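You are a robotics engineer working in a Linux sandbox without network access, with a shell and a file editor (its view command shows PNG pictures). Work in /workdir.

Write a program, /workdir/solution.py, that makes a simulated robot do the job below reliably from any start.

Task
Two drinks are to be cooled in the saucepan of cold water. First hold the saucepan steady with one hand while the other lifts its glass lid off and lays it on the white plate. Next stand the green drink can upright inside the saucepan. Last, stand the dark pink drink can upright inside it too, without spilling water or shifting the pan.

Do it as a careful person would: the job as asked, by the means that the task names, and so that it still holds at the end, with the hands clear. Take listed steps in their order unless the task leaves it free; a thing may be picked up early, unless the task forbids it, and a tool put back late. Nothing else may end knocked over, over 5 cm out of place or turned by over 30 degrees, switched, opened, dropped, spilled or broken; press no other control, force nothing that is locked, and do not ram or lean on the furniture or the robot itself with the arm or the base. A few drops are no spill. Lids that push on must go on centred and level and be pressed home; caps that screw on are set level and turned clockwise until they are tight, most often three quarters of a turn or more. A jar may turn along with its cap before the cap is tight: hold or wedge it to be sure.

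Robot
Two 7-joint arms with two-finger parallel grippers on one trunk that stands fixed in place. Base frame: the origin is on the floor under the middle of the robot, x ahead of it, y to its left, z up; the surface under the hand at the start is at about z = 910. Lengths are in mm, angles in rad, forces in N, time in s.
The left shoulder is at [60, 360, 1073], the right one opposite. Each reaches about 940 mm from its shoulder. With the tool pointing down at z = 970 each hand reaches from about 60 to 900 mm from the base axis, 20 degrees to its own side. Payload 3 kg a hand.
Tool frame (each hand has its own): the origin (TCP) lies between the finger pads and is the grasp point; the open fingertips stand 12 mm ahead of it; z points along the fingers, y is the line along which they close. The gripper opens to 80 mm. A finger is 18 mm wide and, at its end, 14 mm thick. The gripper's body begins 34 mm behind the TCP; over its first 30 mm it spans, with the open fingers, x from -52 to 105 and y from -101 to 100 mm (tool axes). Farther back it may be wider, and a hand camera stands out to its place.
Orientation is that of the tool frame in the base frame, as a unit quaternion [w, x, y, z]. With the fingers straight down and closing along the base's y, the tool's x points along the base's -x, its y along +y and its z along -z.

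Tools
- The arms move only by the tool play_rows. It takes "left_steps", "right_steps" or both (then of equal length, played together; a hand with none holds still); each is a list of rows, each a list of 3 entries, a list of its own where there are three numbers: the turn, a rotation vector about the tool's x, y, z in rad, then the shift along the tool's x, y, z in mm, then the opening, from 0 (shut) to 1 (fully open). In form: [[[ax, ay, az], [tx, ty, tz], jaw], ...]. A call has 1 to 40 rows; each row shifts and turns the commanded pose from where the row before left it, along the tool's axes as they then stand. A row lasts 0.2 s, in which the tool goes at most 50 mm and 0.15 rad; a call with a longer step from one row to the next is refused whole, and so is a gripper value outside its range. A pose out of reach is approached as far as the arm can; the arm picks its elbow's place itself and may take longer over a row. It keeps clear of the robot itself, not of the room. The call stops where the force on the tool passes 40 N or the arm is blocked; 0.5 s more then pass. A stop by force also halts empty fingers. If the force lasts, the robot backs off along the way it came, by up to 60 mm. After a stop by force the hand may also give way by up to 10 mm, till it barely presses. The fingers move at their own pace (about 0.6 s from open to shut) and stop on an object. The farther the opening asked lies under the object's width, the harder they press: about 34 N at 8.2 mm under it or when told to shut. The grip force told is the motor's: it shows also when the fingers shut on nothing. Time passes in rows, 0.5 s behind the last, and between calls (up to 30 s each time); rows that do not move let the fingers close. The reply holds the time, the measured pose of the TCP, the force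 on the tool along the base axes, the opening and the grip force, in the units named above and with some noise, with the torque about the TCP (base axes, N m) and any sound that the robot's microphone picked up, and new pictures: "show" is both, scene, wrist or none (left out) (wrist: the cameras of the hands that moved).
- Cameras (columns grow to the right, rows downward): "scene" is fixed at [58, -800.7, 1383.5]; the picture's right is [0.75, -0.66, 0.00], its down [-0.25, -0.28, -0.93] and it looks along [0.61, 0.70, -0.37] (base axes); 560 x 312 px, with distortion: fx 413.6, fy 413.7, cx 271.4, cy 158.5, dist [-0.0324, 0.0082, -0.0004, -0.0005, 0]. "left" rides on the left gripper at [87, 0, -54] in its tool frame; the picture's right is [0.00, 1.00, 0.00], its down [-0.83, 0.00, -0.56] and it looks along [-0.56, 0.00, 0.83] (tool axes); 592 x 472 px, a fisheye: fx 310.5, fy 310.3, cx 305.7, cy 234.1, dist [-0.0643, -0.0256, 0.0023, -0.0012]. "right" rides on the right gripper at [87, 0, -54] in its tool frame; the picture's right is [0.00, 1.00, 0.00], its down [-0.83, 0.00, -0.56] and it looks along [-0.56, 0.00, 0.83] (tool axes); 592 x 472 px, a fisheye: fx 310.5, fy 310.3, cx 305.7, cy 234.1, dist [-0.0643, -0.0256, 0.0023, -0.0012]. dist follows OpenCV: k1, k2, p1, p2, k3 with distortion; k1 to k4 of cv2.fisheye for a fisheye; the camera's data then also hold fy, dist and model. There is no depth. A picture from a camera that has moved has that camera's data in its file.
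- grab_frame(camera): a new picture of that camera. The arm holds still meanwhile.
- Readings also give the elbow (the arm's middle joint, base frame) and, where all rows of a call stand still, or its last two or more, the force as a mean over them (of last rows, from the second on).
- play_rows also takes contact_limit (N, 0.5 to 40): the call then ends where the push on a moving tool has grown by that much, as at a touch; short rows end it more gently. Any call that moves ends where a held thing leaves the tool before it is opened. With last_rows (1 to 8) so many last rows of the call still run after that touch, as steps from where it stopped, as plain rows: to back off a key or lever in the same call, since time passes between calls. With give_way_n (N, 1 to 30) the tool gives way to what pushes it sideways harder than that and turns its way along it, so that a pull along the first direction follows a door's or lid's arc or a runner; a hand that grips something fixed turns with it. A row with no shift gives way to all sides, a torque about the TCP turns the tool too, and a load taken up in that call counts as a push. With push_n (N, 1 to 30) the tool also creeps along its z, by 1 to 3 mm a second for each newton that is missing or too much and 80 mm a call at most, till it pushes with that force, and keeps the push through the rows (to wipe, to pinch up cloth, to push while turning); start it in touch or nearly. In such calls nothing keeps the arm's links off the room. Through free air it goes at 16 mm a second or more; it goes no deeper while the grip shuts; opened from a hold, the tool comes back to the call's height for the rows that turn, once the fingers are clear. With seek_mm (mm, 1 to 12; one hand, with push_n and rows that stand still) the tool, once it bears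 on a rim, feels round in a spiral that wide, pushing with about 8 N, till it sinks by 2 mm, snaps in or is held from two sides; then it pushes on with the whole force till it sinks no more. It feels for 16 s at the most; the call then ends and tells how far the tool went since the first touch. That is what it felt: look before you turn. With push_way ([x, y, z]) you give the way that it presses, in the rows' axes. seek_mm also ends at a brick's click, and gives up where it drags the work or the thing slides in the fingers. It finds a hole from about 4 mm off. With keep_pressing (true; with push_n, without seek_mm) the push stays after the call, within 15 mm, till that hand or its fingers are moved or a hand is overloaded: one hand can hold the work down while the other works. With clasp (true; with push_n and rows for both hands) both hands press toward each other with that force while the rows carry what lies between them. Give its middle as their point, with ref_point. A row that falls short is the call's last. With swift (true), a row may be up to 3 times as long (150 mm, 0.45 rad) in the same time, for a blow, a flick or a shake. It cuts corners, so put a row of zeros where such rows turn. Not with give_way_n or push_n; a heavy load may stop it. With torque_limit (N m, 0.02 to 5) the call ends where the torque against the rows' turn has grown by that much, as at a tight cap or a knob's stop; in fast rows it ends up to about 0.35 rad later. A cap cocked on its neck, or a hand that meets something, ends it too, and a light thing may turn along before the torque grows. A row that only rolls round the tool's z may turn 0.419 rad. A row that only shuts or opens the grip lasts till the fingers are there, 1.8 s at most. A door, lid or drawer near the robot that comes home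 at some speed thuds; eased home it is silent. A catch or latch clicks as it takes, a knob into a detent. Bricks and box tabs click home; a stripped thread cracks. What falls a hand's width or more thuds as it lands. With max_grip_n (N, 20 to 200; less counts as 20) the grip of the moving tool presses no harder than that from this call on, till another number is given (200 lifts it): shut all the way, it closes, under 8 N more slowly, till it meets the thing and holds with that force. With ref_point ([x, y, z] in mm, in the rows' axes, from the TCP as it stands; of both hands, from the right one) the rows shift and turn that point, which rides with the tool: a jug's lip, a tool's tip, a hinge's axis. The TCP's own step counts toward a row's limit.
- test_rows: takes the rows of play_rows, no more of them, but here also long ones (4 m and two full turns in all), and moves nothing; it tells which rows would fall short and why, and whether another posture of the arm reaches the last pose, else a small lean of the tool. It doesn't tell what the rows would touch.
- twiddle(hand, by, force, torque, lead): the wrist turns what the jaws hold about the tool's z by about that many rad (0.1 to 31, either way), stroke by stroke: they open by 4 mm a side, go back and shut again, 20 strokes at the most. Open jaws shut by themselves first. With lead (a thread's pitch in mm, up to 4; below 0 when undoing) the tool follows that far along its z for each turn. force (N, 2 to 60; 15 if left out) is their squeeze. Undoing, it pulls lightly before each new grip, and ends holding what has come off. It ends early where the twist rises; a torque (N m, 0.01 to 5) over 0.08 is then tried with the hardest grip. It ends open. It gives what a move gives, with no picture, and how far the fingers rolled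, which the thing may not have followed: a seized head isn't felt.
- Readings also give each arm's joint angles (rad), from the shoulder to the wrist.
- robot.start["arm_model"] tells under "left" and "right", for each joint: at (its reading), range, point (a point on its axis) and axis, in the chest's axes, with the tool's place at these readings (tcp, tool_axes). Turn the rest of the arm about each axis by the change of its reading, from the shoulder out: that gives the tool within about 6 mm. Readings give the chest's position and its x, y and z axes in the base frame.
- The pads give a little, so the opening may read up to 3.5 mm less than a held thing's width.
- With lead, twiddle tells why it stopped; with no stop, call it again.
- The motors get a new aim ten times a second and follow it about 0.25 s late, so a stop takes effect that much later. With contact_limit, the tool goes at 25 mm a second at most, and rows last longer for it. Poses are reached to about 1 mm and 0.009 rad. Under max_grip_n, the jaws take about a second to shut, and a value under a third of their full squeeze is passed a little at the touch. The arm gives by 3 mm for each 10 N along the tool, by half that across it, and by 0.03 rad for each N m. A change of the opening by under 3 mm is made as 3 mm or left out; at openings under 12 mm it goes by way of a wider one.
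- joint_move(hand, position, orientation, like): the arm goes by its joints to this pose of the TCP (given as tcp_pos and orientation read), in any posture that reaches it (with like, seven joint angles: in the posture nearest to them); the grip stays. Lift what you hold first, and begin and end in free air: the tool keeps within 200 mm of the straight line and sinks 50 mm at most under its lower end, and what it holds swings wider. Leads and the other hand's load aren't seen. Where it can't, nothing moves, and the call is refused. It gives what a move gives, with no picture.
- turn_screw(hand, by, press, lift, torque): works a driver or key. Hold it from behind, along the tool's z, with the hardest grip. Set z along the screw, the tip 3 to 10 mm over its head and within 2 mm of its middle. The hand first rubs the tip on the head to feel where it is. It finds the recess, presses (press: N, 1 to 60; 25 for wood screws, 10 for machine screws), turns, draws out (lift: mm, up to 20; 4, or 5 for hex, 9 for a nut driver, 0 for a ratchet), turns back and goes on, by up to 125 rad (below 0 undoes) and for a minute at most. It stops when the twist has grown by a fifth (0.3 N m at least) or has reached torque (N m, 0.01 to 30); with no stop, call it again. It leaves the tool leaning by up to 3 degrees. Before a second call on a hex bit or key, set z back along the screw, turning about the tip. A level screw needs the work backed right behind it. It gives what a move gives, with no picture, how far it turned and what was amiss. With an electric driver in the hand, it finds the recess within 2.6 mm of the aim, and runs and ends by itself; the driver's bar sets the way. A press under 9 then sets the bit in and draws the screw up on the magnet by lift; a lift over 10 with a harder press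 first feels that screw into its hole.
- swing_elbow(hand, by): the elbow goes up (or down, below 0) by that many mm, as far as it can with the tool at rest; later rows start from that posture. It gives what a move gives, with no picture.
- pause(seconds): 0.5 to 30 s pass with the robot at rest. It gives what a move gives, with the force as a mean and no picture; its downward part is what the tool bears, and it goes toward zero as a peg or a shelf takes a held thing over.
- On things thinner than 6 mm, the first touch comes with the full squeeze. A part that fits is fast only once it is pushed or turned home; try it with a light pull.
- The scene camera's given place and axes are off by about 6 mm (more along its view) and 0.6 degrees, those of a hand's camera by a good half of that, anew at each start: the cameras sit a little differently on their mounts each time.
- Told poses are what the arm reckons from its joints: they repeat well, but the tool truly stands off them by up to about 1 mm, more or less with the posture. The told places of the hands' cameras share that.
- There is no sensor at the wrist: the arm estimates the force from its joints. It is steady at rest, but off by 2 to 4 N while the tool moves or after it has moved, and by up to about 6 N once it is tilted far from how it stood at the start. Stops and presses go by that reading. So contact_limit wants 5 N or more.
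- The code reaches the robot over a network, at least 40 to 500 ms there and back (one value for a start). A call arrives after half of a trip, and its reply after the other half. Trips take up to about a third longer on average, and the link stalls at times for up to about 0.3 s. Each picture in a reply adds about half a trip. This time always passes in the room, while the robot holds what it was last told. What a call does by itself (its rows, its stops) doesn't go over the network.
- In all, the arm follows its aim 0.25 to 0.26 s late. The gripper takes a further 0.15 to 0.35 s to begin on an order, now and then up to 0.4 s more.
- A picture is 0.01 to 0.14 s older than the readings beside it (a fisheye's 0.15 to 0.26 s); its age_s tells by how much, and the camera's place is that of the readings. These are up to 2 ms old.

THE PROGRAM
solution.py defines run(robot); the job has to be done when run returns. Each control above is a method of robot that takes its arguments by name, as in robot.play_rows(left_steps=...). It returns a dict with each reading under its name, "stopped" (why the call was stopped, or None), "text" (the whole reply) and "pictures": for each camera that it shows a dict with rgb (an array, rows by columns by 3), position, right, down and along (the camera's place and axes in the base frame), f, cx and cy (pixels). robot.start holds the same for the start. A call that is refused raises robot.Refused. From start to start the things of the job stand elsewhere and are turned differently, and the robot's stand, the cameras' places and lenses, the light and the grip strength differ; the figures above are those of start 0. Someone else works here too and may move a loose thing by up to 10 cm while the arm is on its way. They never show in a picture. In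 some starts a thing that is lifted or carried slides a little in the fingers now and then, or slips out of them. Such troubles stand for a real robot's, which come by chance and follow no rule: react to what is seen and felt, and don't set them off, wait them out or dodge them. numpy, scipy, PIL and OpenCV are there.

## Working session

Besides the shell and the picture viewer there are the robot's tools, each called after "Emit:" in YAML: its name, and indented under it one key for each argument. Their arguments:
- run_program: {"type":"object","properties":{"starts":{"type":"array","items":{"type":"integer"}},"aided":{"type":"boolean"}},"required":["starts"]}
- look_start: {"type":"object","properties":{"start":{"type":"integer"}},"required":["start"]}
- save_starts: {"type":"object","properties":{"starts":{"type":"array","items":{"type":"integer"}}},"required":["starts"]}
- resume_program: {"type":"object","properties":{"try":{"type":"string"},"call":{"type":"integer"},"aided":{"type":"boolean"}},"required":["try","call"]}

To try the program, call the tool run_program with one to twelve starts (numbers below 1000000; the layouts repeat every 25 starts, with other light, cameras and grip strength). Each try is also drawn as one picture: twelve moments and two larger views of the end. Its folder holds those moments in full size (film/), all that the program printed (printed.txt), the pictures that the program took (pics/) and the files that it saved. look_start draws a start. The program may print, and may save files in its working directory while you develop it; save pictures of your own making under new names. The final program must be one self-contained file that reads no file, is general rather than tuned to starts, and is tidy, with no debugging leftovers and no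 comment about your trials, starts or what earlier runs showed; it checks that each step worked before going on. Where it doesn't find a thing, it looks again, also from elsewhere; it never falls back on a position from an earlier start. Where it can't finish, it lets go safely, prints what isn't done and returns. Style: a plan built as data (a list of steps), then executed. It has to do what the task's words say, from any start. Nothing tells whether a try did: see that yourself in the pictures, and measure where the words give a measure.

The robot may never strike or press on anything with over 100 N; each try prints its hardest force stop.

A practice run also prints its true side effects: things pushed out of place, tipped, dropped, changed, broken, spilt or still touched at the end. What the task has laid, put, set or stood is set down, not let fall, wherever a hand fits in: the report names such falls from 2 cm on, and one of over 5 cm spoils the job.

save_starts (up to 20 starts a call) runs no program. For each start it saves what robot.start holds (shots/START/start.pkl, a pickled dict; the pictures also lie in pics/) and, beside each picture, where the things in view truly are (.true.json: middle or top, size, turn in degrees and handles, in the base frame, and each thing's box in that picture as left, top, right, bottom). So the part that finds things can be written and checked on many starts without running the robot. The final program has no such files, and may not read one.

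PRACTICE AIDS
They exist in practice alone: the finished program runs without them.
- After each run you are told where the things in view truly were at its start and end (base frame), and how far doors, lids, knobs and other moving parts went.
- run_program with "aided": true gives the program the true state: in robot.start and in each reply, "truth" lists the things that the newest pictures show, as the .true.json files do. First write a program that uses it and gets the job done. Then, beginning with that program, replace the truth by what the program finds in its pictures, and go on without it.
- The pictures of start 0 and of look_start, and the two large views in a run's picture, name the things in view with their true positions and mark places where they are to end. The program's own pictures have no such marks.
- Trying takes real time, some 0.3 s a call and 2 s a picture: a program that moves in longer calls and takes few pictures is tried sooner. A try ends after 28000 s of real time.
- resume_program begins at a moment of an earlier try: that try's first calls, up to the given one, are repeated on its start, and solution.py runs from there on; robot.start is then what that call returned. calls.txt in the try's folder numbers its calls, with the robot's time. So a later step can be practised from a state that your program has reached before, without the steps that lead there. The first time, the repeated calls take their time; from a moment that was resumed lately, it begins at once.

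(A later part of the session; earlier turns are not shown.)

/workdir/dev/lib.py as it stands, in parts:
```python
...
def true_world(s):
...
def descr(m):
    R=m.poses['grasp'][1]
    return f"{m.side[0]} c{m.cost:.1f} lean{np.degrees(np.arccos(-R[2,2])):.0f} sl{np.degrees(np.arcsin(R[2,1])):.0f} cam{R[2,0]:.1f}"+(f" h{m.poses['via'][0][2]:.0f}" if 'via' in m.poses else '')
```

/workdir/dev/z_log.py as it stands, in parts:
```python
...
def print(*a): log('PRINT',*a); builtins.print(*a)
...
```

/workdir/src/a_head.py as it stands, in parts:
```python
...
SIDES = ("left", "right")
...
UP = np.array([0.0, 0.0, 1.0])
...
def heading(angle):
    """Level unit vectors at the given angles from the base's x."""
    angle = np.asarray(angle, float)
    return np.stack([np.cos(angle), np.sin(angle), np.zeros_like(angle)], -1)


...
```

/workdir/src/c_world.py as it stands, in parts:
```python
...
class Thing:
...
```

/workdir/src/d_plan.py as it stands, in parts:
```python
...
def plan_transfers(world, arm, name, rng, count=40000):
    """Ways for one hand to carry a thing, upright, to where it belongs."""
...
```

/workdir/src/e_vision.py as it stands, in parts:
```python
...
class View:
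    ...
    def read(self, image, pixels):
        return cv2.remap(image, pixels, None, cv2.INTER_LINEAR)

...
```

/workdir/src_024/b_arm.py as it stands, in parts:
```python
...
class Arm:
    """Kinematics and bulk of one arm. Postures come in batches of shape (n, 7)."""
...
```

```bash
cd /workdir && cat src/e_vision.py
```

```text
# ---------------------------------------------------------------- pictures

def blurred(image, sigma):
    return cv2.GaussianBlur(image, (0, 0), sigma)


def edge_field(rgb):
    """Edges as vectors at twice their normal's angle, whose length nears 1 with their contrast."""
    image = blurred(np.sqrt(np.float32(rgb) + 6), 0.9)
    across, down = (cv2.Sobel(image, cv2.CV_32F, dx, 1 - dx, scale=1 / 8) for dx in (1, 0))
    field = np.stack([(across ** 2 - down ** 2).mean(-1), 2 * (across * down).mean(-1)], -1)
    contrast = np.sqrt((across ** 2 + down ** 2).mean(-1, keepdims=True)) + 1e-6
    return field / (contrast * (contrast + 0.35))


def tint_maps(rgb):
    """For each telling colour, how much each pixel speaks for (1) or against (-1) it."""
    image = blurred(np.float32(rgb), 1.0) + 6
    red, green, blue = np.moveaxis(np.log(image), -1, 0)
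    lit = green > np.log(14)
    light, warmth = green - np.median(green[lit]), max(0, np.median((green - blue)[lit]))

    def all_over(*margins):
        return np.clip(np.minimum.reduce(margins) / 0.12, 0, 1)

    lime = all_over(green - red - 0.05, green - blue - 0.1)
    berry = all_over(red - green - 0.2, blue - green + warmth + 0.08)
    pale = all_over(light + 0.55, 0.24 - np.abs(red - green - 0.06))
    return {"green": lime - berry, "pink": berry - lime, "toward green": green - red, "toward pink": red - green,
            "yellow": pale * np.maximum(0, np.minimum(red, green) - blue - warmth),
            "floor": all_over(red - green - 0.25, green - blue - 0.05),
            "white": np.clip(2 * light - 0.5, -1, 1), "black": np.clip(-2 * light - 0.5, -1, 1)}


class View:
    """A hand camera's picture, ready to be compared with outlines."""

    FIELD = 1.05  # the lens sees this far off its axis

    def __init__(self, picture, tool):
        self.camera, self.tool = picture, tool
        self.eye = np.array(picture["position"], float)
        self.axes = np.array([picture[key] for key in ("right", "down", "along")], float).T
        self.field, self.spread_fields = edge_field(picture["rgb"]), {}
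        self.tints = tint_maps(picture["rgb"])
        self.free = np.zeros(self.field.shape[:2], np.float32)  # 1 where the robot hides nothing
        self.free[3:-45, 3:-3] = 1

    def pixel_size(self, point):
        return np.linalg.norm(self.eye - point) / self.camera["f"]

    def edges(self, grain):
        """The edges, spread over so many pixels, less the texture round them."""
        sigma = np.ceil(2 * grain) / 2
        if sigma not in self.spread_fields:
            spread = blurred(self.field, sigma) - 0.5 * blurred(self.field, 2 + 2.5 * sigma)
            self.spread_fields[sigma] = spread * np.float32(np.hypot(1, sigma / 2.5))
        return self.spread_fields[sigma]

    def project(self, points):
        """Pixel coordinates; points outside the lens's field land far outside the picture."""
        x, y, z = np.moveaxis(np.float32((points - self.eye) @ self.axes), -1, 0)
        f, fy, cx, cy, terms = (np.float32(self.camera[key]) for key in ("f", "fy", "cx", "cy", "dist"))
        off_axis = np.hypot(x, y) + 1e-6
        angle = np.arctan2(off_axis, z)
        radius = np.where(angle < self.FIELD, angle + angle ** 3 * np.polyval(terms[::-1], angle ** 2), 3)
        return np.float32(np.stack([f * radius * x / off_axis + cx, fy * radius * y / off_axis + cy], -1))

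    def hide(self, polygon):
        cv2.fillPoly(self.free, [np.int32(self.project(polygon))], 0)

    def hide_gripper(self, width):
        finger = np.array([(68, -30), (68, -22), (56, -5), (56, 11), (31, 11), (31, -28)], float)
        half = np.vstack([(0, -70), (130, -70), (130, -30), finger - [(JAW_SPAN - width) / 2, 0]])
        corners = np.insert(np.vstack([half, half[::-1] * [-1, 1]]), 0, 9, axis=1)
        position, axes = self.tool
        self.hide(position + np.linspace(corners[:-1], corners[1:], 8, axis=1).reshape(-1, 3) @ axes.T)

    def hide_balls(self, centres, radii):
        for centre, radius in zip(centres, radii):
            ray = centre - self.eye
            if ray @ self.axes[:, 2] > radius:
                first = unit(np.cross(ray, self.axes[:, 0]))
                plane = [first, unit(np.cross(ray, first)), ray]
                self.hide(centre + radius * heading(np.arange(12) * np.pi / 6) @ plane)

    def read(self, image, pixels):
        return cv2.remap(image, pixels, None, cv2.INTER_LINEAR)

    def match(self, points, tangents, grain):
        """How well edges run through points (n, m, 3) along tangents, and whether each is in view."""
        pixels = self.project(points)
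        u, v = np.moveaxis(unit(self.project(points + tangents) - pixels), -1, 0)
        field, seen = self.read(self.edges(grain), pixels), self.read(self.free, pixels)
        return seen * (field[..., 0] * (v * v - u * u) - field[..., 1] * 2 * u * v), seen

    def tint(self, name, points):
        """The mean of a tint over points (n, m, 3); hidden ones count as nought."""
        return self.read(self.tints[name] * self.free, self.project(points)).mean(1)


# Edges of a fully open finger, in tool axes.
FINGER_EDGES = np.array([((9, 48.6, 8), (9, 48.6, -6)), ((9, 54, 8), (9, 54, -6)), ((9, 53, 8.5), (9, 39, 8.5)),
                         ((9, 55.4, -7), (9, 66.2, -22.5)), ((9, 66.2, -23), (9, 66.2, -31)),
                         ((9, 48, -6.5), (-9, 48, -6.2))])


def camera_offset(view):
    """How far a hand's camera sits from its told place, in tool axes, to judge by the open fingers."""
    edges = np.vstack([FINGER_EDGES, FINGER_EDGES * [1, -1, 1]])
    points = np.linspace(edges[:, 0], edges[:, 1], 6).reshape(-1, 3)
    tangents = np.tile(unit(edges[:, 1] - edges[:, 0]), (6, 1))
    position, axes = view.tool
    best = np.zeros(3)
    for step, count in ((0.8, 15), (0.15, 5)):
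        offsets = best + step * lattice(*[range(-count, count + 1)] * 3)
        match, _ = view.match(position + (points - offsets[:, None]) @ axes.T, tangents @ axes.T, 0.5)
        best = offsets[match.sum(1).argmax()]
    return best


# ---------------------------------------------------------------- finding things
# A shape judges states, rows of (x, y, z, yaw), in a view. For each it returns the evidence
# that it stands there, and the share of it that the view would show. "free" marks
# the parts of a state that a fit may change.

STATE_SCALE = np.array([1, 1, 1, 180])  # mm for each unit of a state
DOUBT = 0.3  # the share of a shape that every score counts as not matched


@dataclass
class Round:
    """The shape of a thing that is round about an axis. All pairs are (radius, height)."""
    sure: float  # the score from which it counts as found
    rings: tuple  # circles that show all round
    arcs: tuple = ()  # circles that show on the side that faces the camera
    wall: tuple = ()  # points of the contour of its wall
    skin: tuple = ()  # circles on which its tint shows
    tint: str = ""
    dots: int = 20  # points to a ring
    free: tuple = (1, 1, 0, 0)

    @staticmethod
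    def circles(states, eye, pairs, shares, facing):
        """Points, tangents and weights at shares of half of each circle, or of its facing side."""
        feet = states[:, None, :3]
        radius, height = np.repeat(pairs, len(shares), 0).T
        extent = np.arccos(radius / np.maximum(radius, level_distance(feet, eye))) if facing else np.pi
        outward = heading(bearing(eye - feet) + extent * np.tile(shares, len(pairs)))
        return feet + radius[:, None] * outward + height[:, None] * UP, np.cross(UP, outward), np.minimum(1, extent)

    def judge(self, view, states, grain):
        evidence, shown, count = 0, 0, 0
        for pairs, shares in ((self.rings, np.linspace(-1, 1, self.dots, endpoint=False)),
                              (self.arcs, np.linspace(-0.8, 0.8, 7)), (self.wall, (-1, 1))):
            if pairs:
                points, tangents, weights = self.circles(states, view.eye, pairs, shares, pairs is not self.rings)
                match, seen = view.match(points, UP if pairs is self.wall else tangents, grain)
                evidence, shown = evidence + (weights * match).sum(1), shown + (weights * seen).sum(1)
                count += seen.shape[1]
        evidence, shown = evidence / count, shown / count
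        if self.skin:
            points = self.circles(states, view.eye, self.skin, np.linspace(-0.85, 0.85, 7), bool(self.wall))[0]
            tinted = shown * np.tanh(5 * view.tint(self.tint, points))
            evidence += 0.15 * tinted
            if self.wall:  # a can has its own tint, not the other's, and none of it beyond its wall
                halo = self.circles(states, view.eye, np.add(self.skin, (4, 0)), (-1, 1), True)[0]
                evidence += 0.2 * np.minimum(0, tinted) - 0.25 * np.maximum(0, view.tint(self.tint, halo))
        return evidence, shown


class Fallen:
    """The shape of a can on its side."""
    LINES = ((22, -0.5), (28.6, 10.7), (29, 18.7), (29, 105.5), (29, 115.3), (24.8, 126.3), (24, 128.6), (24, 133.8))
    LABEL_ENDS = ((29, 16), (29, 22), (29, 112), (28, 118))  # just outside and inside the label
    NECK = ((26.3, 123), (24.5, 127.5), (23.8, 132))  # a tinted band between bare metal
    sure, free = 0.21, (1, 1, 0, 1)

    def __init__(self, name):
        wall = tuple((CAN_RADIUS, height) for height in np.linspace(14, 116, 24))
        self.upright = Round(self.sure, (), self.LINES, wall, wall[2:-1:4], name.split()[0])

    @staticmethod
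    def as_if_upright(view, states):
        """The view from the frame of each can, in which that can stands at the origin."""
        axes = can_axes(states[:, 3])
        bottom = (states[:, :3] + CAN_RADIUS * UP - CAN_HEIGHT / 2 * axes[..., 2])[:, None]
        back = np.swapaxes(axes, 1, 2)
        return SimpleNamespace(
            eye=(view.eye - bottom) @ axes,
            match=lambda points, ways, grain: view.match(bottom + points @ back, np.atleast_2d(ways) @ back, grain),
            tint=lambda name, points: view.tint(name, bottom + points @ back))

    def tints(self, view, states, circles):
        """How far each of some circles leans toward the can's colour."""
        view, shares = self.as_if_upright(view, states), np.linspace(-0.8, 0.8, 11)
        return [view.tint("toward " + self.upright.tint, Round.circles(0 * states, view.eye, [circle], shares, True)[0])
                for circle in circles]

    def judge(self, view, states, grain):
        evidence, shown = self.upright.judge(self.as_if_upright(view, states), 0 * states, grain)
        label = np.dot((-1, 1, 1, -1), self.tints(view, states, self.LABEL_ENDS))
        return evidence + 0.25 * shown * (label / (np.abs(label) + 0.1) - 0.45), shown

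    def band(self, view, state):
        """How clearly the band on the neck shows, if the top is where the state has it."""
        states = state + np.linspace(-2, 2, 9)[:, None] * np.append(heading(state[3]), 0)
        return np.dot((-0.5, 1, -0.5), self.tints(view, states, self.NECK)).max()


class Handle:
    """The shape of the pan's handle: a flat bar with round sides."""
    sure, free = 0.19, (0, 0, 0, 1)

    def judge(self, view, states, grain):
        reach = np.linspace(112, HANDLE_END - 12, 20)[:, None]
        along, across = heading(states[:, None, 3]), heading(states[:, None, 3] + np.pi / 2)
        spine = states[:, None, :3] + reach * along + handle_height(reach) * UP
        normal = np.cross(along, unit(view.eye - spine))
        wide, thick = 7 + reach / 55, 5.0
        section = unit(np.stack([wide[:, 0] * (normal * across).sum(-1), thick * normal[..., 2]], -1))
        contour = wide * section[..., :1] * across + thick * section[..., 1:] * UP
        match, seen = view.match(np.hstack([spine + contour, spine - contour]), along, grain)
        broadside = np.tile(np.clip(3 * np.linalg.norm(normal, axis=-1) - 0.9, 0, 1), 2)
        return (broadside * match).mean(1), (broadside * seen).mean(1)


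class Tablet:
    """The shape of a dishwasher tablet: a block with a yellow top."""
    sure, free = 0.39, (1, 1, 0, 1)

    def judge(self, view, states, grain):
        outward = heading(states[:, None, 3] + np.repeat(np.arange(4) * np.pi / 2, 6))
        along, half = np.cross(UP, outward), np.repeat([TABLET_LENGTH, TABLET_WIDTH] * 2, 6)[:, None] / 2
        rim = half * outward + half[::-1] * np.tile(np.linspace(-0.8, 0.8, 6), 4)[:, None] * along
        top = states[:, None, :3] + (TABLET_HEIGHT - 1) * UP
        match, seen = view.match(top + rim, along, grain)
        inside, outside = (view.tint("yellow", top + share * rim) for share in (0.8, 1.3))
        return match.mean(1) + 0.3 * seen.min(1) * np.tanh(5 * (inside - outside)), seen.mean(1)


class Counter:
    """The shape of the counter: a state is a point of its front edge and the way to the wall."""
    LINES = ((0, 0, 1.0), (WALL_DEPTH, 0, 0.4), (580, 242, 0.3), (580, 268, 0.3))  # depth, height, weight
    sure, free = 0.24, (1, 1, 0, 1)

    def judge(self, view, states, grain):
        inward, along = heading(states[:, None, 3]), heading(states[:, None, 3] + np.pi / 2)
        abreast = ((view.eye - states[:, None, :3]) * along).sum(-1, keepdims=True)
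        edge = states[:, None, :3] + (abreast + np.linspace(-400, 400, 30)[:, None]) * along
        evidence = 0.3 * (view.tint("floor", edge - 25 * inward) - 2 * view.tint("floor", edge + 25 * inward))
        shown = 0
        for depth, height, weight in self.LINES:
            match, seen = view.match(edge + depth * inward + height * UP, along, 3 if depth else grain)
            evidence, shown = evidence + weight * match.mean(1), shown + weight * seen.mean(1)
        return evidence, shown


def can_shape(name, lowest):
    """The shape of a can, without what lies under a height."""
    arcs = tuple(arc for arc in ((28, 116.5), (29, 19), (27.5, 7)) if arc[1] > lowest)
    wall = tuple((CAN_RADIUS, height) for height in np.linspace(lowest + 14, 116, 12))
    return Round(0.30, ((24.3, 134.5),), arcs, wall, wall[1:-1:2], name.split()[0])


SHAPES = {
    "plate": Round(0.34, ((99.5, 20.5),), skin=((85, 17), (50, 8)), tint="white", dots=48),
    "lid": Round(0.27, ((82, 14), (90, 10.5), (20.3, 56.5)), ((19, 48), (12, 32)), skin=((12, 57),), tint="black"),
    "pan": Round(0.18, ((88.5, 91.5), (83.5, 88)), ((85, 5),), tuple((87, height) for height in range(15, 85, 15))),
    **{name: can_shape(name, 0) for name in CANS}, **dict.fromkeys(TABLETS, Tablet())}
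CANS_IN_PAN = {name: can_shape(name, 70) for name in CANS}
STRAY_LID = replace(SHAPES["lid"], free=(1, 1, 1, 0))  # it may have come to rest on something


class Fit(NamedTuple):
    state: np.ndarray
    score: float
    shown: float  # how many times over the views show the shape
    blur: float  # about the mm that a pixel spans on the counter there; more for faint edges


def overall(evidence, shown):
    """A score from several views: little that is shown makes for little certainty."""
    return np.sum(evidence, 0) / (np.sum(shown, 0) + DOUBT)


def refine(view, shape, state):
    """The state nearby that fits one view best, its evidence, the share shown, and its blur."""
    pixel = view.pixel_size(state[:3] + 60 * UP)
    steps = max(pixel, 0.8) / STATE_SCALE
    for scale, count in ((1.2, 5), (0.35, 2)):
        spans = [range(-count * free, count * free + 1) for free in shape.free]
        states = state + scale * steps * lattice(*spans)
        evidence, shown = shape.judge(view, states, 0.55 / pixel)
        best = overall([evidence], [shown]).argmax()
        state = states[best]
    steepness = max(unit(view.eye - state[:3])[2], 0.05)
    return state, evidence[best], shown[best], pixel / steepness * shape.sure / max(evidence[best], 1e-3)


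def fit(views, shape, states):
    """The best of some states, refined."""
    grains = [max(2.5, 2.2 / view.pixel_size(states[:, :3].mean(0) + 60 * UP)) for view in views]
    scores = np.concatenate([overall(*zip(*[shape.judge(view, part, grain) for view, grain in zip(views, grains)]))
                             for part in np.array_split(states, 1 + len(states) // 2000)])
    fits = []
    for _ in range(min(5, len(states))):
        peak = states[scores.argmax()]
        scores[np.linalg.norm((states - peak) * STATE_SCALE, axis=1) < 12] = -1
        refined, evidence, shown, blurs = zip(*[refine(view, shape, peak) for view in views])
        fits.append(Fit(np.average(refined, 0, np.power(blurs, -3)), overall(evidence, shown), sum(shown),
                        max(min(blurs), 0.8)))
    return max(fits, key=lambda found: found.score)


def states_round(point, reach, step=5, yaws=(0,)):
    """States on a level grid within some reach of a point."""
    span = np.arange(-reach, reach + 1, step)
    offsets = lattice(span, span, [0], yaws)
    return np.append(point, 0) + offsets[np.hypot(*offsets.T[:2]) <= reach]


def fallen_states(point, reach):
    return states_round(at_height(point, COUNTER_Z), reach, 8, np.arange(0, np.pi, 0.16))


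def refit(views, shape, state, elsewhere, blur=np.inf):
    """Where views show a thing now: still in its state, or clearly elsewhere; None if neither.

    A state that a sharper look has given is kept unless the thing has plainly left it.
    """
    found, best = fit(views, shape, state[None]), fit(views, shape, elsewhere)
    unseen = DOUBT / (found.shown + DOUBT)
    if best.score > max(found.score + unseen * shape.sure + 0.04, shape.sure):
        found = best
    elif found.score < np.clip(best.score - 0.02, 0.6 * shape.sure, 0.8 * shape.sure):
        return None
    left = level_distance(found.state, state) > 10 * found.blur
    if found.score > shape.sure and (left or found.blur < 1.35 * blur):
        return found if left else found._replace(blur=min(blur, found.blur))
    return found._replace(state=state, blur=blur)


def track(world, views, name):
    """Follow a thing that rests near where it was last seen; returns whether the views show it."""
    thing = world.things[name]
    shape, elsewhere = SHAPES[name], states_round(thing.foot, 120)
    if thing.fallen:
        shape, elsewhere = Fallen(name), fallen_states(thing.foot, 120)
    elif name in TABLETS:
        elsewhere = states_round(thing.foot, 18, 3, [thing.yaw])
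    elif name in CANS and world.in_pan(name):
        shape = CANS_IN_PAN[name]
    elif name == "lid" and not (world.covered() or world.lid_on_plate()):
        shape = STRAY_LID
    found = not thing.lost and refit(views, shape, np.append(thing.foot, thing.yaw), elsewhere, thing.blur)
    if found:
        thing.foot, thing.blur = found.state[:3], found.blur
    if found and thing.fallen:
        either_way = found.state + lattice([0], [0], [0], [0, np.pi])
        thing.yaw = max(either_way, key=lambda state: sum(shape.band(view, state) for view in views))[3]
    return bool(found)


def track_handle(pan, views):
    """Follow the way that the pan's handle points; returns whether the views show it."""
    all_round = lattice(*pan.foot[:, None], np.arange(-np.pi, np.pi, 0.015))
    found = refit(views, Handle(), np.append(pan.foot, pan.yaw), all_round)
    if found:
        pan.yaw = found.state[3]
    return bool(found)


def seek(world, views, name):
    """Search for a thing wherever and however it might rest; returns whether it was found."""
    known = world.things.get(name)
    everywhere = lattice(np.arange(160, 1100, 7), np.arange(-850, 850, 7), [COUNTER_Z], [0])
    options = [(SHAPES[name], everywhere + [0, 0, LID_SEAT * (name == "lid"), 0])]
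    if known and name == "lid":
        options = [(SHAPES[name], states_round(world.things["pan"].foot + LID_SEAT * UP, 150)),
                   (SHAPES[name], states_round(world.places_for(name)[0], 20)), (STRAY_LID, everywhere + [0, 0, 6, 0])]
    elif known and name in CANS:
        options += [(CANS_IN_PAN[name], states_round(world.things["pan"].foot + PAN_FLOOR * UP, 55)),
                    (Fallen(name), fallen_states(known.foot, 450))]
    if known:
        options = [(shape, states[world.inland(states[:, :3]) > 0]) for shape, states in options]
    fits = [(fit(views, shape, states), shape) for shape, states in options]
    found, shape = max(fits, key=lambda pair: pair[0].score - 0.03 * isinstance(pair[1], Fallen))
    if found.score < shape.sure or found.blur > 5:
        return False
    yaw = known.yaw if name == "pan" else found.state[3]
    world.things[name] = Thing(found.state[:3], yaw, fallen=isinstance(shape, Fallen))
    return True


def find_counter(world, views):
    """Find the front edge of the counter that the things stand on; returns whether it was found."""
    edges, yaws = lattice(np.arange(0, 800, 6), np.arange(-1.6, 1.6, 0.015)).T
    depths = heading(yaws) @ np.transpose([thing.foot for thing in world.things.values()]) - edges[:, None]
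    states = np.column_stack([edges[:, None] * heading(yaws) + COUNTER_Z * UP, yaws])
    state, score, _, _ = fit(views, Counter(), states[(depths.min(1) > 25) & (depths.max(1) < WALL_DEPTH - 15)])
    if score > Counter.sure:
        world.inward, world.edge = heading(state[3]), state[:3] @ heading(state[3])
    return score > Counter.sure


def find_tablets(world, views):
    """The tablets on the counter, each as the sharpest of some views shows it."""
    span, fits, tablets = np.arange(-540, 540, 3), [], []
    for view in views:
        spots = (at_height(view.eye, COUNTER_Z) + lattice(span, span, [0])).reshape(len(span), -1, 3)
        pixels = view.project(spots + TABLET_HEIGHT * UP)
        yellow, seen = (view.read(image, pixels) for image in (view.tints["yellow"], view.free))
        peaks = seen * (world.inland(spots) > 10) * (blurred(yellow, 2.5) - blurred(yellow, 9))
        fits += [fit([view], Tablet(), states_round(spot, 6, 3, np.arange(0, np.pi, 0.1)))
                 for spot in spots[(peaks > 0.1) & (peaks == cv2.dilate(peaks, np.ones((7, 7))))]]
    for found in sorted(fits, key=lambda found: found.blur):
        known = any(level_distance(found.state, tablet.foot) < TABLET_RADIUS for tablet in tablets)
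        if found.score > Tablet.sure and not known:
            tablets.append(Thing(found.state[:3], found.state[3], blur=found.blur))
    return tablets


def unrolled(view, name, foot):
    """The level streaks on a can's label or the lid's knob: two rows to a mm, from the foot up."""
    radius, top = (KNOB_RADIUS - 3, KNOB_TOP) if name == "lid" else (CAN_RADIUS, CAN_HEIGHT)
    outward = heading(bearing(view.eye - foot) + np.linspace(-0.9, 0.9, 48))
    points = foot + np.arange(-10, top + 5, 0.5)[:, None, None] * UP + radius * outward
    patch = view.read(np.log(np.float32(view.camera["rgb"]) + 10), view.project(points))
    return np.tanh(30 * np.gradient(cv2.GaussianBlur(patch, (0, 0), sigmaX=2, sigmaY=1.5), axis=0))


def slide_between(before, after):
    """How far a held thing has slid down between two unrolled pictures; nought if they don't tell."""
    first = int(0.48 * len(before))
    likeness = cv2.matchTemplate(after, before[first:-14], cv2.TM_CCOEFF_NORMED)[:, 0]
    return min(28, (first - likeness.argmax()) / 2) if likeness.max() > 0.42 else 0
```

```bash
cd /workdir && cat src/f_hands.py; ls runs/031_start605006 runs/031_start610024; cat runs/031_start605006/printed.txt; cat dev/lib.py dev/bt.py
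```

```text
# ---------------------------------------------------------------- moving the hands

class Hands:
    """Turns poses into the robot's calls and keeps its newest readings."""

    ROW_TIME = 0.2

    def __init__(self, robot):
        self.robot = robot
        self.readings = robot.start
        self.opening = {side: JAW_SPAN for side in SIDES}

    def pose(self, side):
        w, x, y, z = self.readings[f"{side}_orientation"]
        return np.array(self.readings[f"{side}_tcp_pos"], float), Rotation.from_quat([x, y, z, w]).as_matrix()

    def posture(self, side):
        return np.array(self.readings[f"{side}_joint angles"], float)

    def width(self, side):
        return self.readings[f"{side}_width"]

    def loaded(self, side):
        """Whether the fingers press on something between them."""
        return self.width(side) > 10 and self.readings[f"{side}_grasp_force"] > 10

    def row(self, side, turn=(0, 0, 0), shift=(0, 0, 0)):
        return [list(map(float, turn)), list(map(float, shift)), self.opening[side] / JAW_SPAN]

    def pictures(self):
        """Pictures from both hands, taken at rest since they last moved."""
        if not self.readings.get("pictures"):
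            self.readings = self.robot.play_rows(left_steps=[self.row("left")], right_steps=[self.row("right")],
                                                 show="wrist")
        return {side: self.readings["pictures"][side] for side in SIDES}

    def play(self, side, rows, **options):
        """Play rows, 40 to a call; returns why the robot stopped, or None."""
        for first in range(0, len(rows), 40):
            try:
                self.readings = self.robot.play_rows(**{f"{side}_steps": rows[first:first + 40]}, **options)
            except self.robot.Refused as refusal:
                return str(refusal)
            if self.readings["stopped"]:
                return self.readings["stopped"].split(";")[0]
        return None

    def move(self, side, poses, speed, **options):
        """Go in straight, eased legs through poses; returns why the robot stopped, or None."""
        rows, start = [], self.pose(side)
        for end in poses:
            turn = np.linalg.norm(turn_between(start[1], end[1]))
            count = 1 + int(max(np.linalg.norm(end[0] - start[0]) / (speed * self.ROW_TIME), turn / 0.09))
            shares = np.arange(1, count + 1) / count
            last = start
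            for share in shares - 0.08 * np.sin(2 * np.pi * shares):
                now = between(start, end, share)
                rows.append(self.row(side, turn_between(last[1], now[1]) @ last[1], (now[0] - last[0]) @ last[1]))
                last = now
            start = end
        return self.play(side, rows, **options)

    def go(self, side, poses, speed=140.0, **options):
        """Move through poses and make sure that the last one was reached, with a light touch at most."""
        stopped = self.move(side, poses, speed, **options)
        if (stopped and "contact_limit" not in options) or np.linalg.norm(self.pose(side)[0] - poses[-1][0]) > 6:
            raise Trouble(f"the {side} hand was held up: {stopped or 'it fell short'}")

    def grip(self, side, opening, **options):
        """Open or shut the fingers and return how far apart they end."""
        self.opening[side] = float(min(opening, JAW_SPAN))
        self.play(side, [self.row(side)] * 3, **options)
        return self.width(side)

    def swing(self, side, pose, posture):
        """Go to a pose by the joints; returns False if the robot refuses that."""
        x, y, z, w = Rotation.from_matrix(pose[1]).as_quat().tolist()
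        try:
            self.readings = self.robot.joint_move(hand=side, position=pose[0].tolist(),
                                                  orientation=[w, x, y, z], like=posture.tolist())
        except self.robot.Refused:
            return False
        if self.readings["stopped"]:
            raise Trouble(f"the {side} arm was stopped: {self.readings['stopped']}")
        return True

    def lower(self, side, pose):
        """Lower a load by feel till it stands, as it should at about the given pose."""
        def height():
            return self.pose(side)[0][2] - pose[0][2]

        def sink(to, speed, limit):
            if not self.loaded(side):
                raise Trouble(f"the load has left the {side} hand")
            return self.move(side, [lifted(pose, to)], speed, contact_limit=limit)

        if height() > 14:
            sink(14, 25, 7)
        for _ in range(4):
            before = height()
            stopped = sink(-20, 7, 6)
            if height() < 5 or before - height() < 4:
                break
        if not stopped or height() > 35:
            raise Trouble("the load did not come to stand where it should")


runs/031_start605006:
calls.txt
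film
film.png
pics
printed.txt
solution.py

runs/031_start610024:
calls.txt
film
film.png
pics
printed.txt
solution.py
Trying to stand the pink can in the pan: the pink can has slid in the fingers.
Trying to stand the pink can in the pan: the load did not come to stand where it should.
Trying to stand the pink can in the pan: the pan is not where it was.
Trying to stand the pink can in the pan: the right arm has no free way.
Trying to stand the pink can in the pan: the grip on the pink can is not sound.
Trying to stand the pink can in the pan: the pan is not where it was.
Trying to stand the pink can in the pan: the pan is not where it was.
Not done: stand the pink can in the pan; lay back any tablet that was knocked; take the hands clear.
import glob, json, pickle, time, sys
exec(compile(''.join(open(f).read() for f in sorted(glob.glob('/workdir/src/[a-y]_*.py'))),'sol','exec'))
np.set_printoptions(precision=2,suppress=True,linewidth=170)
TAB=[780,730,630,730,730,730,730,780,730,780,730,730,780,830,730,730,580,780,780,630,830,730,780,730,780]
def start_truth(s):
    out={}
    for c in ('scene','left','right'):
        for o in json.load(open(f'/workdir/shots/{s}/pics/000_{c}.true.json'))['things']:
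            if 'centre' in o: out[(o['name'],tuple(o['centre']))]=o
    return list(out.values())
def true_world(s):
    import cam
    st=pickle.load(open(f'/workdir/shots/{s}/start.pkl','rb')); w=World(); cans=[]
    for o in start_truth(s):
        f=np.array([*o['centre'][:2],o.get('foot_top_z',[0])[0]])
        if o['name']=='saucepan lid': w.things['lid']=Thing(f); w.things['pan']=Thing(at_height(f,910),np.radians(o['yaw']))
        if o['name']=='greasy plate': w.things['plate']=Thing(f)
        if o['name']=='drink can':
            g=0
            for p in st['pictures'].values():
                uv=cam.project(p,f+np.random.uniform([-15,-15,15],[15,15,100],(200,3))).astype(int); H,W=p['rgb'].shape[:2]
                px=p['rgb'][uv[:,1].clip(0,H-1),uv[:,0].clip(0,W-1)].astype(float); g+=(px[:,1]-px[:,0]).mean()
            cans.append((g,f))
    w.inward=heading(np.pi/4 if s%25==20 else 0.); w.edge=TAB[s%25]-360
    cans.sort(key=lambda c:-c[0]); w.things['green can']=Thing(cans[0][1]); w.things['pink can']=Thing(cans[1][1])
    return st,w
def descr(m):
    R=m.poses['grasp'][1]
    return f"{m.side[0]} c{m.cost:.1f} lean{np.degrees(np.arccos(-R[2,2])):.0f} sl{np.degrees(np.arcsin(R[2,1])):.0f} cam{R[2,0]:.1f}"+(f" h{m.poses['via'][0][2]:.0f}" if 'via' in m.poses else '')
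import glob,sys
s=''.join(open(f).read() for f in sorted(glob.glob('/workdir/src/[a-y]_*.py')))
if 'final' not in sys.argv: s+=''.join(open(f'/workdir/dev/z_{n}.py').read() for n in ['log']+sys.argv[1:])
open('/workdir/solution.py','w').write(s)
compile(s,'s','exec')
```

View /workdir/runs/031_start605006/film.png

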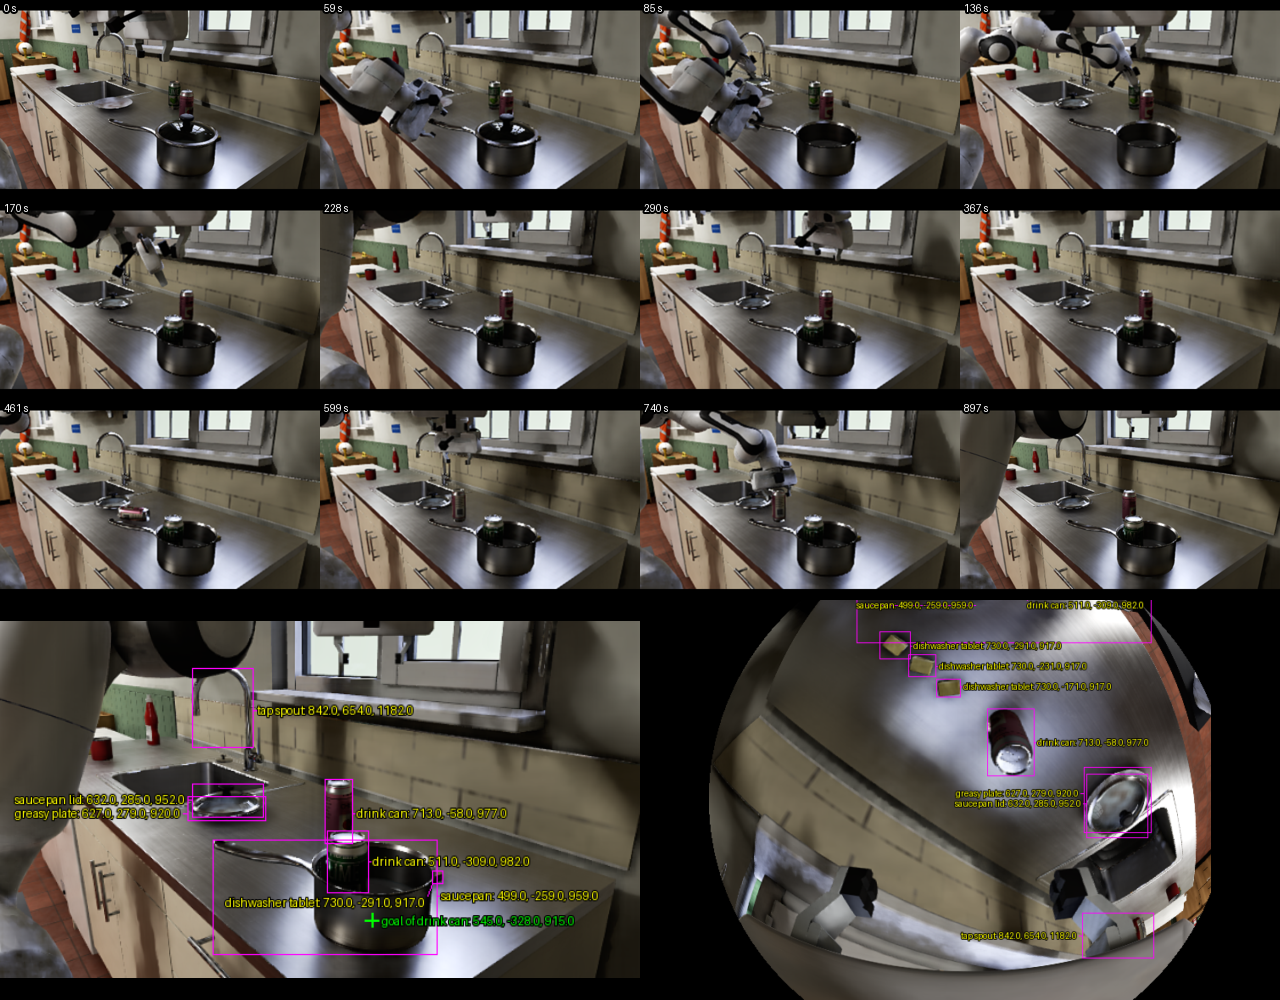

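View /workdir/runs/031_start610024/film.png

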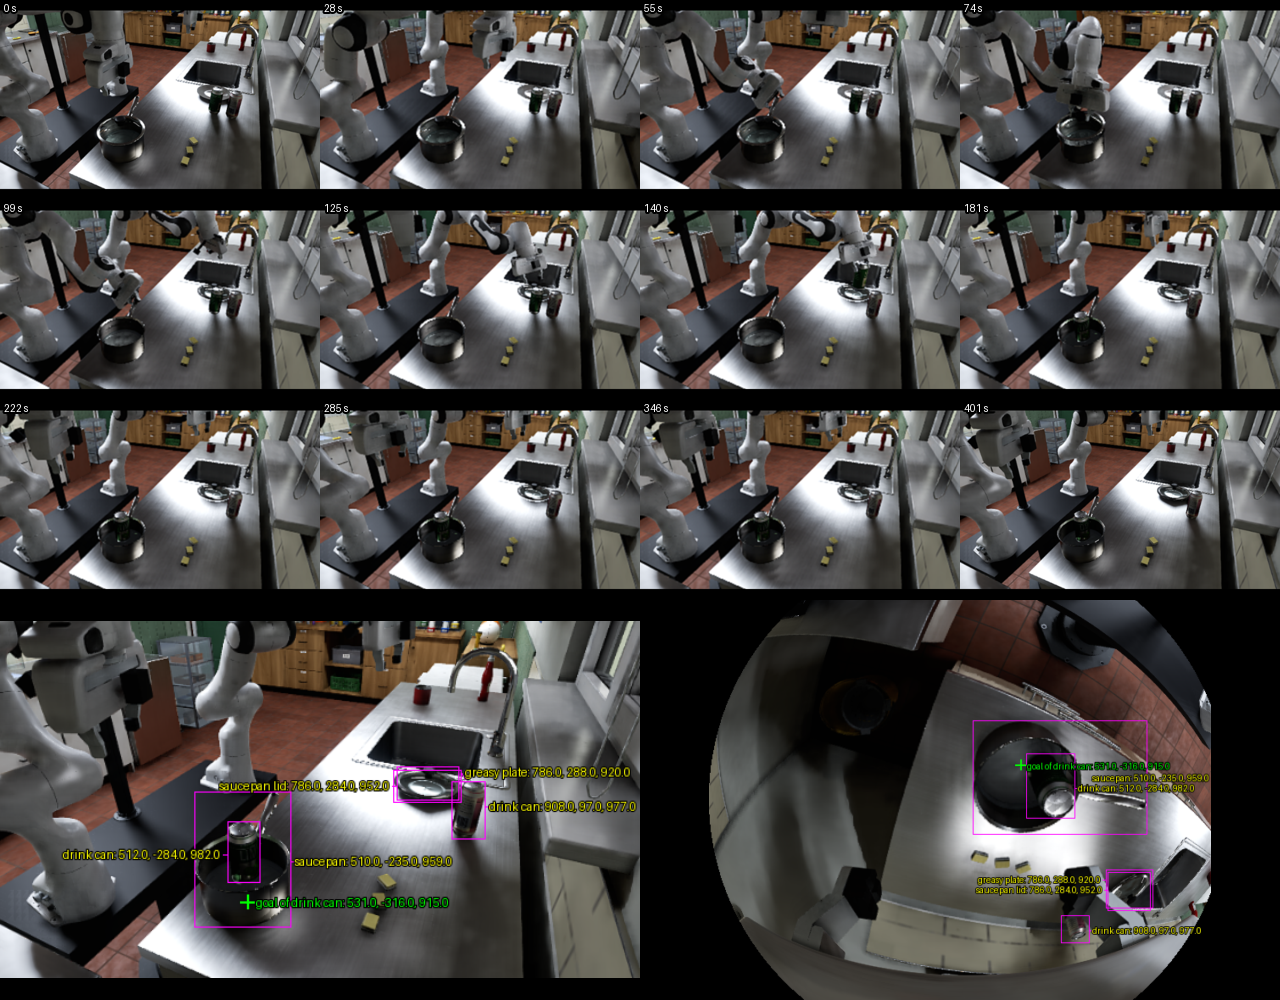

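```bash
cd /workdir && cat dev/z_log.py dev/data2.py dev/tplan.py dev/mont.py; wc -l runs/031_start605006/calls.txt; head -5 runs/031_start605006/calls.txt; ls runs/031_start605006/pics | wc -l
```

```text
import pickle, time, traceback, builtins
np.set_printoptions(precision=1,suppress=True,linewidth=200)
_n=[0]
def log(*a): builtins.print(*a,file=open('log.txt','a'))
def print(*a): log('PRINT',*a); builtins.print(*a)
def _truth(r):
    T={}
    for o in r.get('truth') or []:
        if 'foot_top_z' not in o: continue
        f=np.array([*o['centre'][:2],o['foot_top_z'][0]]); y=np.radians(o['yaw'])
        k={'saucepan lid':'lid','saucepan':'pan','greasy plate':'plate','drink can':'can'}.get(o['name'])
        if k: T.setdefault(k,[]).append((f-83*heading(y)*(k=='pan'),y,o['tilt']))
    return T
_look=Job.look
def look(self,*a):
    old={n:t.foot for n,t in self.world.things.items()}; s=_look(self,*a); T=_truth(self.hands.readings); m=''
    for n,t in self.world.things.items():
        m+=f" {n[:3].upper() if n in s else n[:3]}({t.foot[0]:.0f},{t.foot[1]:.0f}"+(f",{np.degrees(t.yaw):.0f}d" if n=='pan' else '')+')'
        if level_distance(old[n],t.foot)>15: m+='MOVED'
        if n in s and n.split()[-1] in T: e=min(np.linalg.norm(f-t.foot) for f,_,_ in T[n.split()[-1]]); m+=f"e{e:.0f}"+'!BAD'*bool(e>15)
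    log('LOOK',_n[0]-1,traceback.extract_stack()[-2].name,m); return s
Job.look=look
_fs=Job.foresee
def foresee(self,*a):
    try: _fs(self,*a)
    except Trouble as e:
        L=e.__traceback__.tb_next.tb_frame.f_locals; log('FORESEE',L['reached'],L['gaps'].min(),L['gaps'].argmin(),len(L['gaps']),'world',self.world.arm_gap(L['balls'],but=L['name']).min()); raise
Job.foresee=foresee
def _wrap(name,fmt):
    f=globals()[name]
    def g(*a,**k):
        o=f(*a,**k); log(name.upper(),fmt(o,*a)); return o
    globals()[name]=g
def _d(m):
    R=m.poses['grasp'][1]; return f"{m.side} {m.name} c{m.cost:.1f} lean{np.degrees(np.arccos(-R[2,2])):.0f} sl{np.degrees(np.arcsin(R[2,1])):.0f} cam{R[2,0]:.1f}"
_wrap('plan_uncovering',lambda o,*a:_d(o[0])+' / '+_d(o[1])); _wrap('plan_move',lambda o,*a:o and _d(o)); _wrap('slide_between',lambda o,*a:o)
_wrap('seek',lambda o,w,v,n:(n,bool(o),w.things.get(n))); _wrap('find_counter',lambda o,w,v:(bool(o),w.edge,w.edge and np.degrees(bearing(w.inward))))
_wrap('find_tablets',lambda o,*a:[(round(t.foot[0]),round(t.foot[1]),round(np.degrees(t.yaw)),round(float(t.blur),1)) for t in o]); _wrap('plan_route',lambda o,*a:len(o))
class Log:
    def __init__(s,r): s.r=r; s.start=r.start; s.Refused=r.Refused; s.save(r.start)
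    def save(s,o): pickle.dump(dict(o),open(f'look{_n[0]:02d}.pkl','wb')); _n[0]+=1
    def __getattr__(s,n):
        def f(**k):
            h=k.get('hand') or ('left' if 'left_steps' in k else 'right')
            try: o=getattr(s.r,n)(**k)
            except s.Refused as e: log('REFUSED',n,h,e); raise
            if 'show' in k: s.save(o); return o
            who=[x.name for x in traceback.extract_stack() if x.name not in ('f','play','move','go','swing')][-1]
            log(f"  {o['time_s']} {who} {h[0]}",o[h+'_tcp_pos'],'F',o[h+'_contact_force'],'w',o[h+'_width'],o[h+'_grasp_force'],('dq %.2f'%np.abs(np.subtract(k['like'],o[h+'_joint angles'])).max()) if 'like' in k else '',('STOP '+o['stopped'][:40]) if o['stopped'] else '',[a for a,b in o.items() if a not in s.start and not any(x in a for x in ('allow','mean','stopped'))] or '',o.get('sound') or '')
            return o
        return f
_run=run
def run(robot):
    try: _run(Log(robot))
    except Exception: print('CRASH',traceback.format_exc())
exec(open('/workdir/dev/data.py').read())
import re,os
def looks(d):
    """(index, caller, job, true things, held, load balls) for each look of an aided run"""
    T={}; seen=set()
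    for line in open(f'runs/{d}/log.txt'):
        if not line.startswith('LOOK'): continue
        i=int(line.split()[1]); who=line.split()[2]
        if i in seen: continue
        seen.add(i)
        est={n:np.array([float(x) for x in re.search(n[:3]+r'\((-?\d+),(-?\d+)',line.lower()).groups()]+[910.]) for n in CANS}
        j=replay(d,i); r=j.hands.readings
        if not T: truths=[pickle.load(open(f'runs/{d}/look{k:02d}.pkl','rb')).get('truth') or [] for k in range(i)]
        else: truths=[]
        for o in sum(truths,[])+list(r.get('truth') or []):
            if 'foot_top_z' not in o: continue
            p=np.array([*o['centre'][:2],o['foot_top_z'][0]]); y=np.radians(o['yaw'])
            if o['name']=='saucepan lid': T['lid']=Thing(p)
            if o['name']=='saucepan': T['pan']=Thing(p-83*heading(y),y)
            if o['name']=='greasy plate': T['plate']=Thing(p)
            if o['name']=='drink can':
                T[min(CANS,key=lambda n:level_distance(est[n],p)) if p[2]<925 else 'carried']=Thing(p)
        held={}; load=((),())
        for h in SIDES:
            w=r[h+'_width']
            if 14<w<29: held[h]='pan'
            if 36<w<43: held[h]='lid'; load=balls_of('lid',T['lid'].foot)
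            if 55<w<61:
                held[h]=CANS[0] if level_distance(est[CANS[0]],T['pan'].foot)>70 else CANS[1]; load=balls_of(held[h],T['carried'].foot)
        yield i,who,j,{k:replace(v) for k,v in T.items() if k!='carried'},held,load
def aided(pat='0*'):
    return [os.path.basename(d) for d in sorted(glob.glob('runs/'+pat)) if os.path.exists(d+'/log.txt') and os.path.exists(d+'/look00.pkl') and 'LOOK' in open(d+'/log.txt').read() and pickle.load(open(d+'/look00.pkl','rb')).get('truth')]
def hidden_views(j,load):
    V=j.views()
    for v in V: v.hide_balls(*load)
    return V
exec(open('/workdir/dev/lib.py').read())
for s in map(int,sys.argv[1:]):
    st,w=true_world(s); arms={h:Arm(h,st) for h in SIDES}; rng=np.random.default_rng(0); t=time.time(); m=f'{s:2d}'
    try:
        h,tr=plan_uncovering(w,arms,rng); g=ball_gap(arms[tr.side].balls(tr.track),Arm.RADII,arms[h.side].balls(h.track[0]),Arm.RADII).min(); m+=f' hold {descr(h)} lid {descr(tr)} gap{g:.0f}'
    except Trouble as e: m+=' NOLID'
    w.things['lid']=Thing(w.places_for('lid')[0])
    for c in CANS:
        try: mo=plan_move(w,arms,c,rng); w.things[c]=Thing(mo.place); m+=' | '+descr(mo)
        except AttributeError as e: m+=' | NONE'
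    print(m.replace(' sl0','').replace(' sl-0',''),'%.0fs'%(time.time()-t),flush=True)
import sys,cv2,numpy as np
def mont(files,cols=3,scale=1,out='/workdir/pics/m.png'):
    ims=[]
    for f in files:
        im=cv2.imread(f) if isinstance(f,str) else f
        im=cv2.resize(im,None,fx=scale,fy=scale,interpolation=cv2.INTER_CUBIC if scale>1 else cv2.INTER_AREA)
        if isinstance(f,str): cv2.putText(im,f.split('/')[-1],(5,15),0,0.5,(0,255,255),1)
        ims.append(im)
    H=max(i.shape[0] for i in ims);W=max(i.shape[1] for i in ims)
    rows=(len(ims)+cols-1)//cols
    c=np.zeros((rows*H,cols*W,3),np.uint8)
    for k,i in enumerate(ims): c[k//cols*H:k//cols*H+i.shape[0],k%cols*W:k%cols*W+i.shape[1]]=i
    cv2.imwrite(out,c)
if __name__=='__main__': mont(sys.argv[3:],int(sys.argv[1]),float(sys.argv[2]))
329 runs/031_start605006/calls.txt
1 2.4 s play_rows
2 3.7 s play_rows
3 4.6 s play_rows
4 13.1 s joint_move
5 13.9 s play_rows
386
```

```bash
cd /workdir && cat > dev/x1.py <<'E'
exec(open('/workdir/dev/lib.py').read())
st,w=true_world(24); arms={h:Arm(h,st) for h in SIDES}
print({k:(v.foot,v.yaw) for k,v in w.things.items()}, w.edge)
w.things['plate']=Thing(np.array([786,288,910.])); w.things['lid']=Thing(np.array([786,284,922.]))
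w.things['pan']=Thing(np.array([531,-316,910.]),np.arctan2(81,-21)); w.things['pink can']=Thing(np.array([908,97,910.]))
rng=np.random.default_rng(0)
for k in range(12):
    w.things['green can']=Thing(w.things['pan'].foot+5*UP+37*heading(k*np.pi/6))
    out=[]
    for h in SIDES:
        ms=plan_transfers(w,arms[h],'pink can',rng); out.append((len(ms),descr(ms[0]) if ms else ''))
    print(k,w.things['green can'].foot,out)
E
python3 dev/x1.py; nproc; cat runs/031_start605006/pics/010_left.json | head -40; ls runs/031_start605006/pics | tail -5
```

```text
{'lid': (array([ 530., -316.,  996.]), 0.0), 'pan': (array([ 530., -316.,  910.]), np.float64(1.8151424220741028)), 'plate': (array([786., 288., 910.]), 0.0), 'green can': (array([820., 100., 910.]), 0.0), 'pink can': (array([908.,  97., 910.]), 0.0)} 420
0 [ 568. -316.  915.] [(262, 'l c1.9 lean42 sl0 cam-0.7 h1198'), (0, '')]
1 [ 563.04 -297.5   915.  ] [(27, 'l c2.9 lean40 sl0 cam-0.6 h1198'), (0, '')]
2 [ 549.5  -283.96  915.  ] [(0, ''), (0, '')]
3 [ 531. -279.  915.] [(0, ''), (0, '')]
4 [ 512.5  -283.96  915.  ] [(0, ''), (0, '')]
5 [ 498.96 -297.5   915.  ] [(0, ''), (0, '')]
6 [ 494. -316.  915.] [(0, ''), (0, '')]
7 [ 498.96 -334.5   915.  ] [(57, 'l c2.7 lean45 sl0 cam-0.7 h1153'), (0, '')]
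8 [ 512.5  -348.04  915.  ] [(112, 'l c2.0 lean41 sl0 cam-0.7 h1198'), (0, '')]
9 [ 531. -353.  915.] [(503, 'l c2.0 lean40 sl0 cam-0.6 h1198'), (0, '')]
10 [ 549.5  -348.04  915.  ] [(781, 'l c1.5 lean36 sl0 cam-0.6 h1198'), (0, '')]
11 [ 563.04 -334.5   915.  ] [(928, 'l c1.8 lean35 sl0 cam-0.6 h1198'), (0, '')]
2
372_right.png
374_left.json
374_left.png
374_right.json
374_right.pngcat: runs/031_start605006/pics/010_left.json: No such file or directory
```

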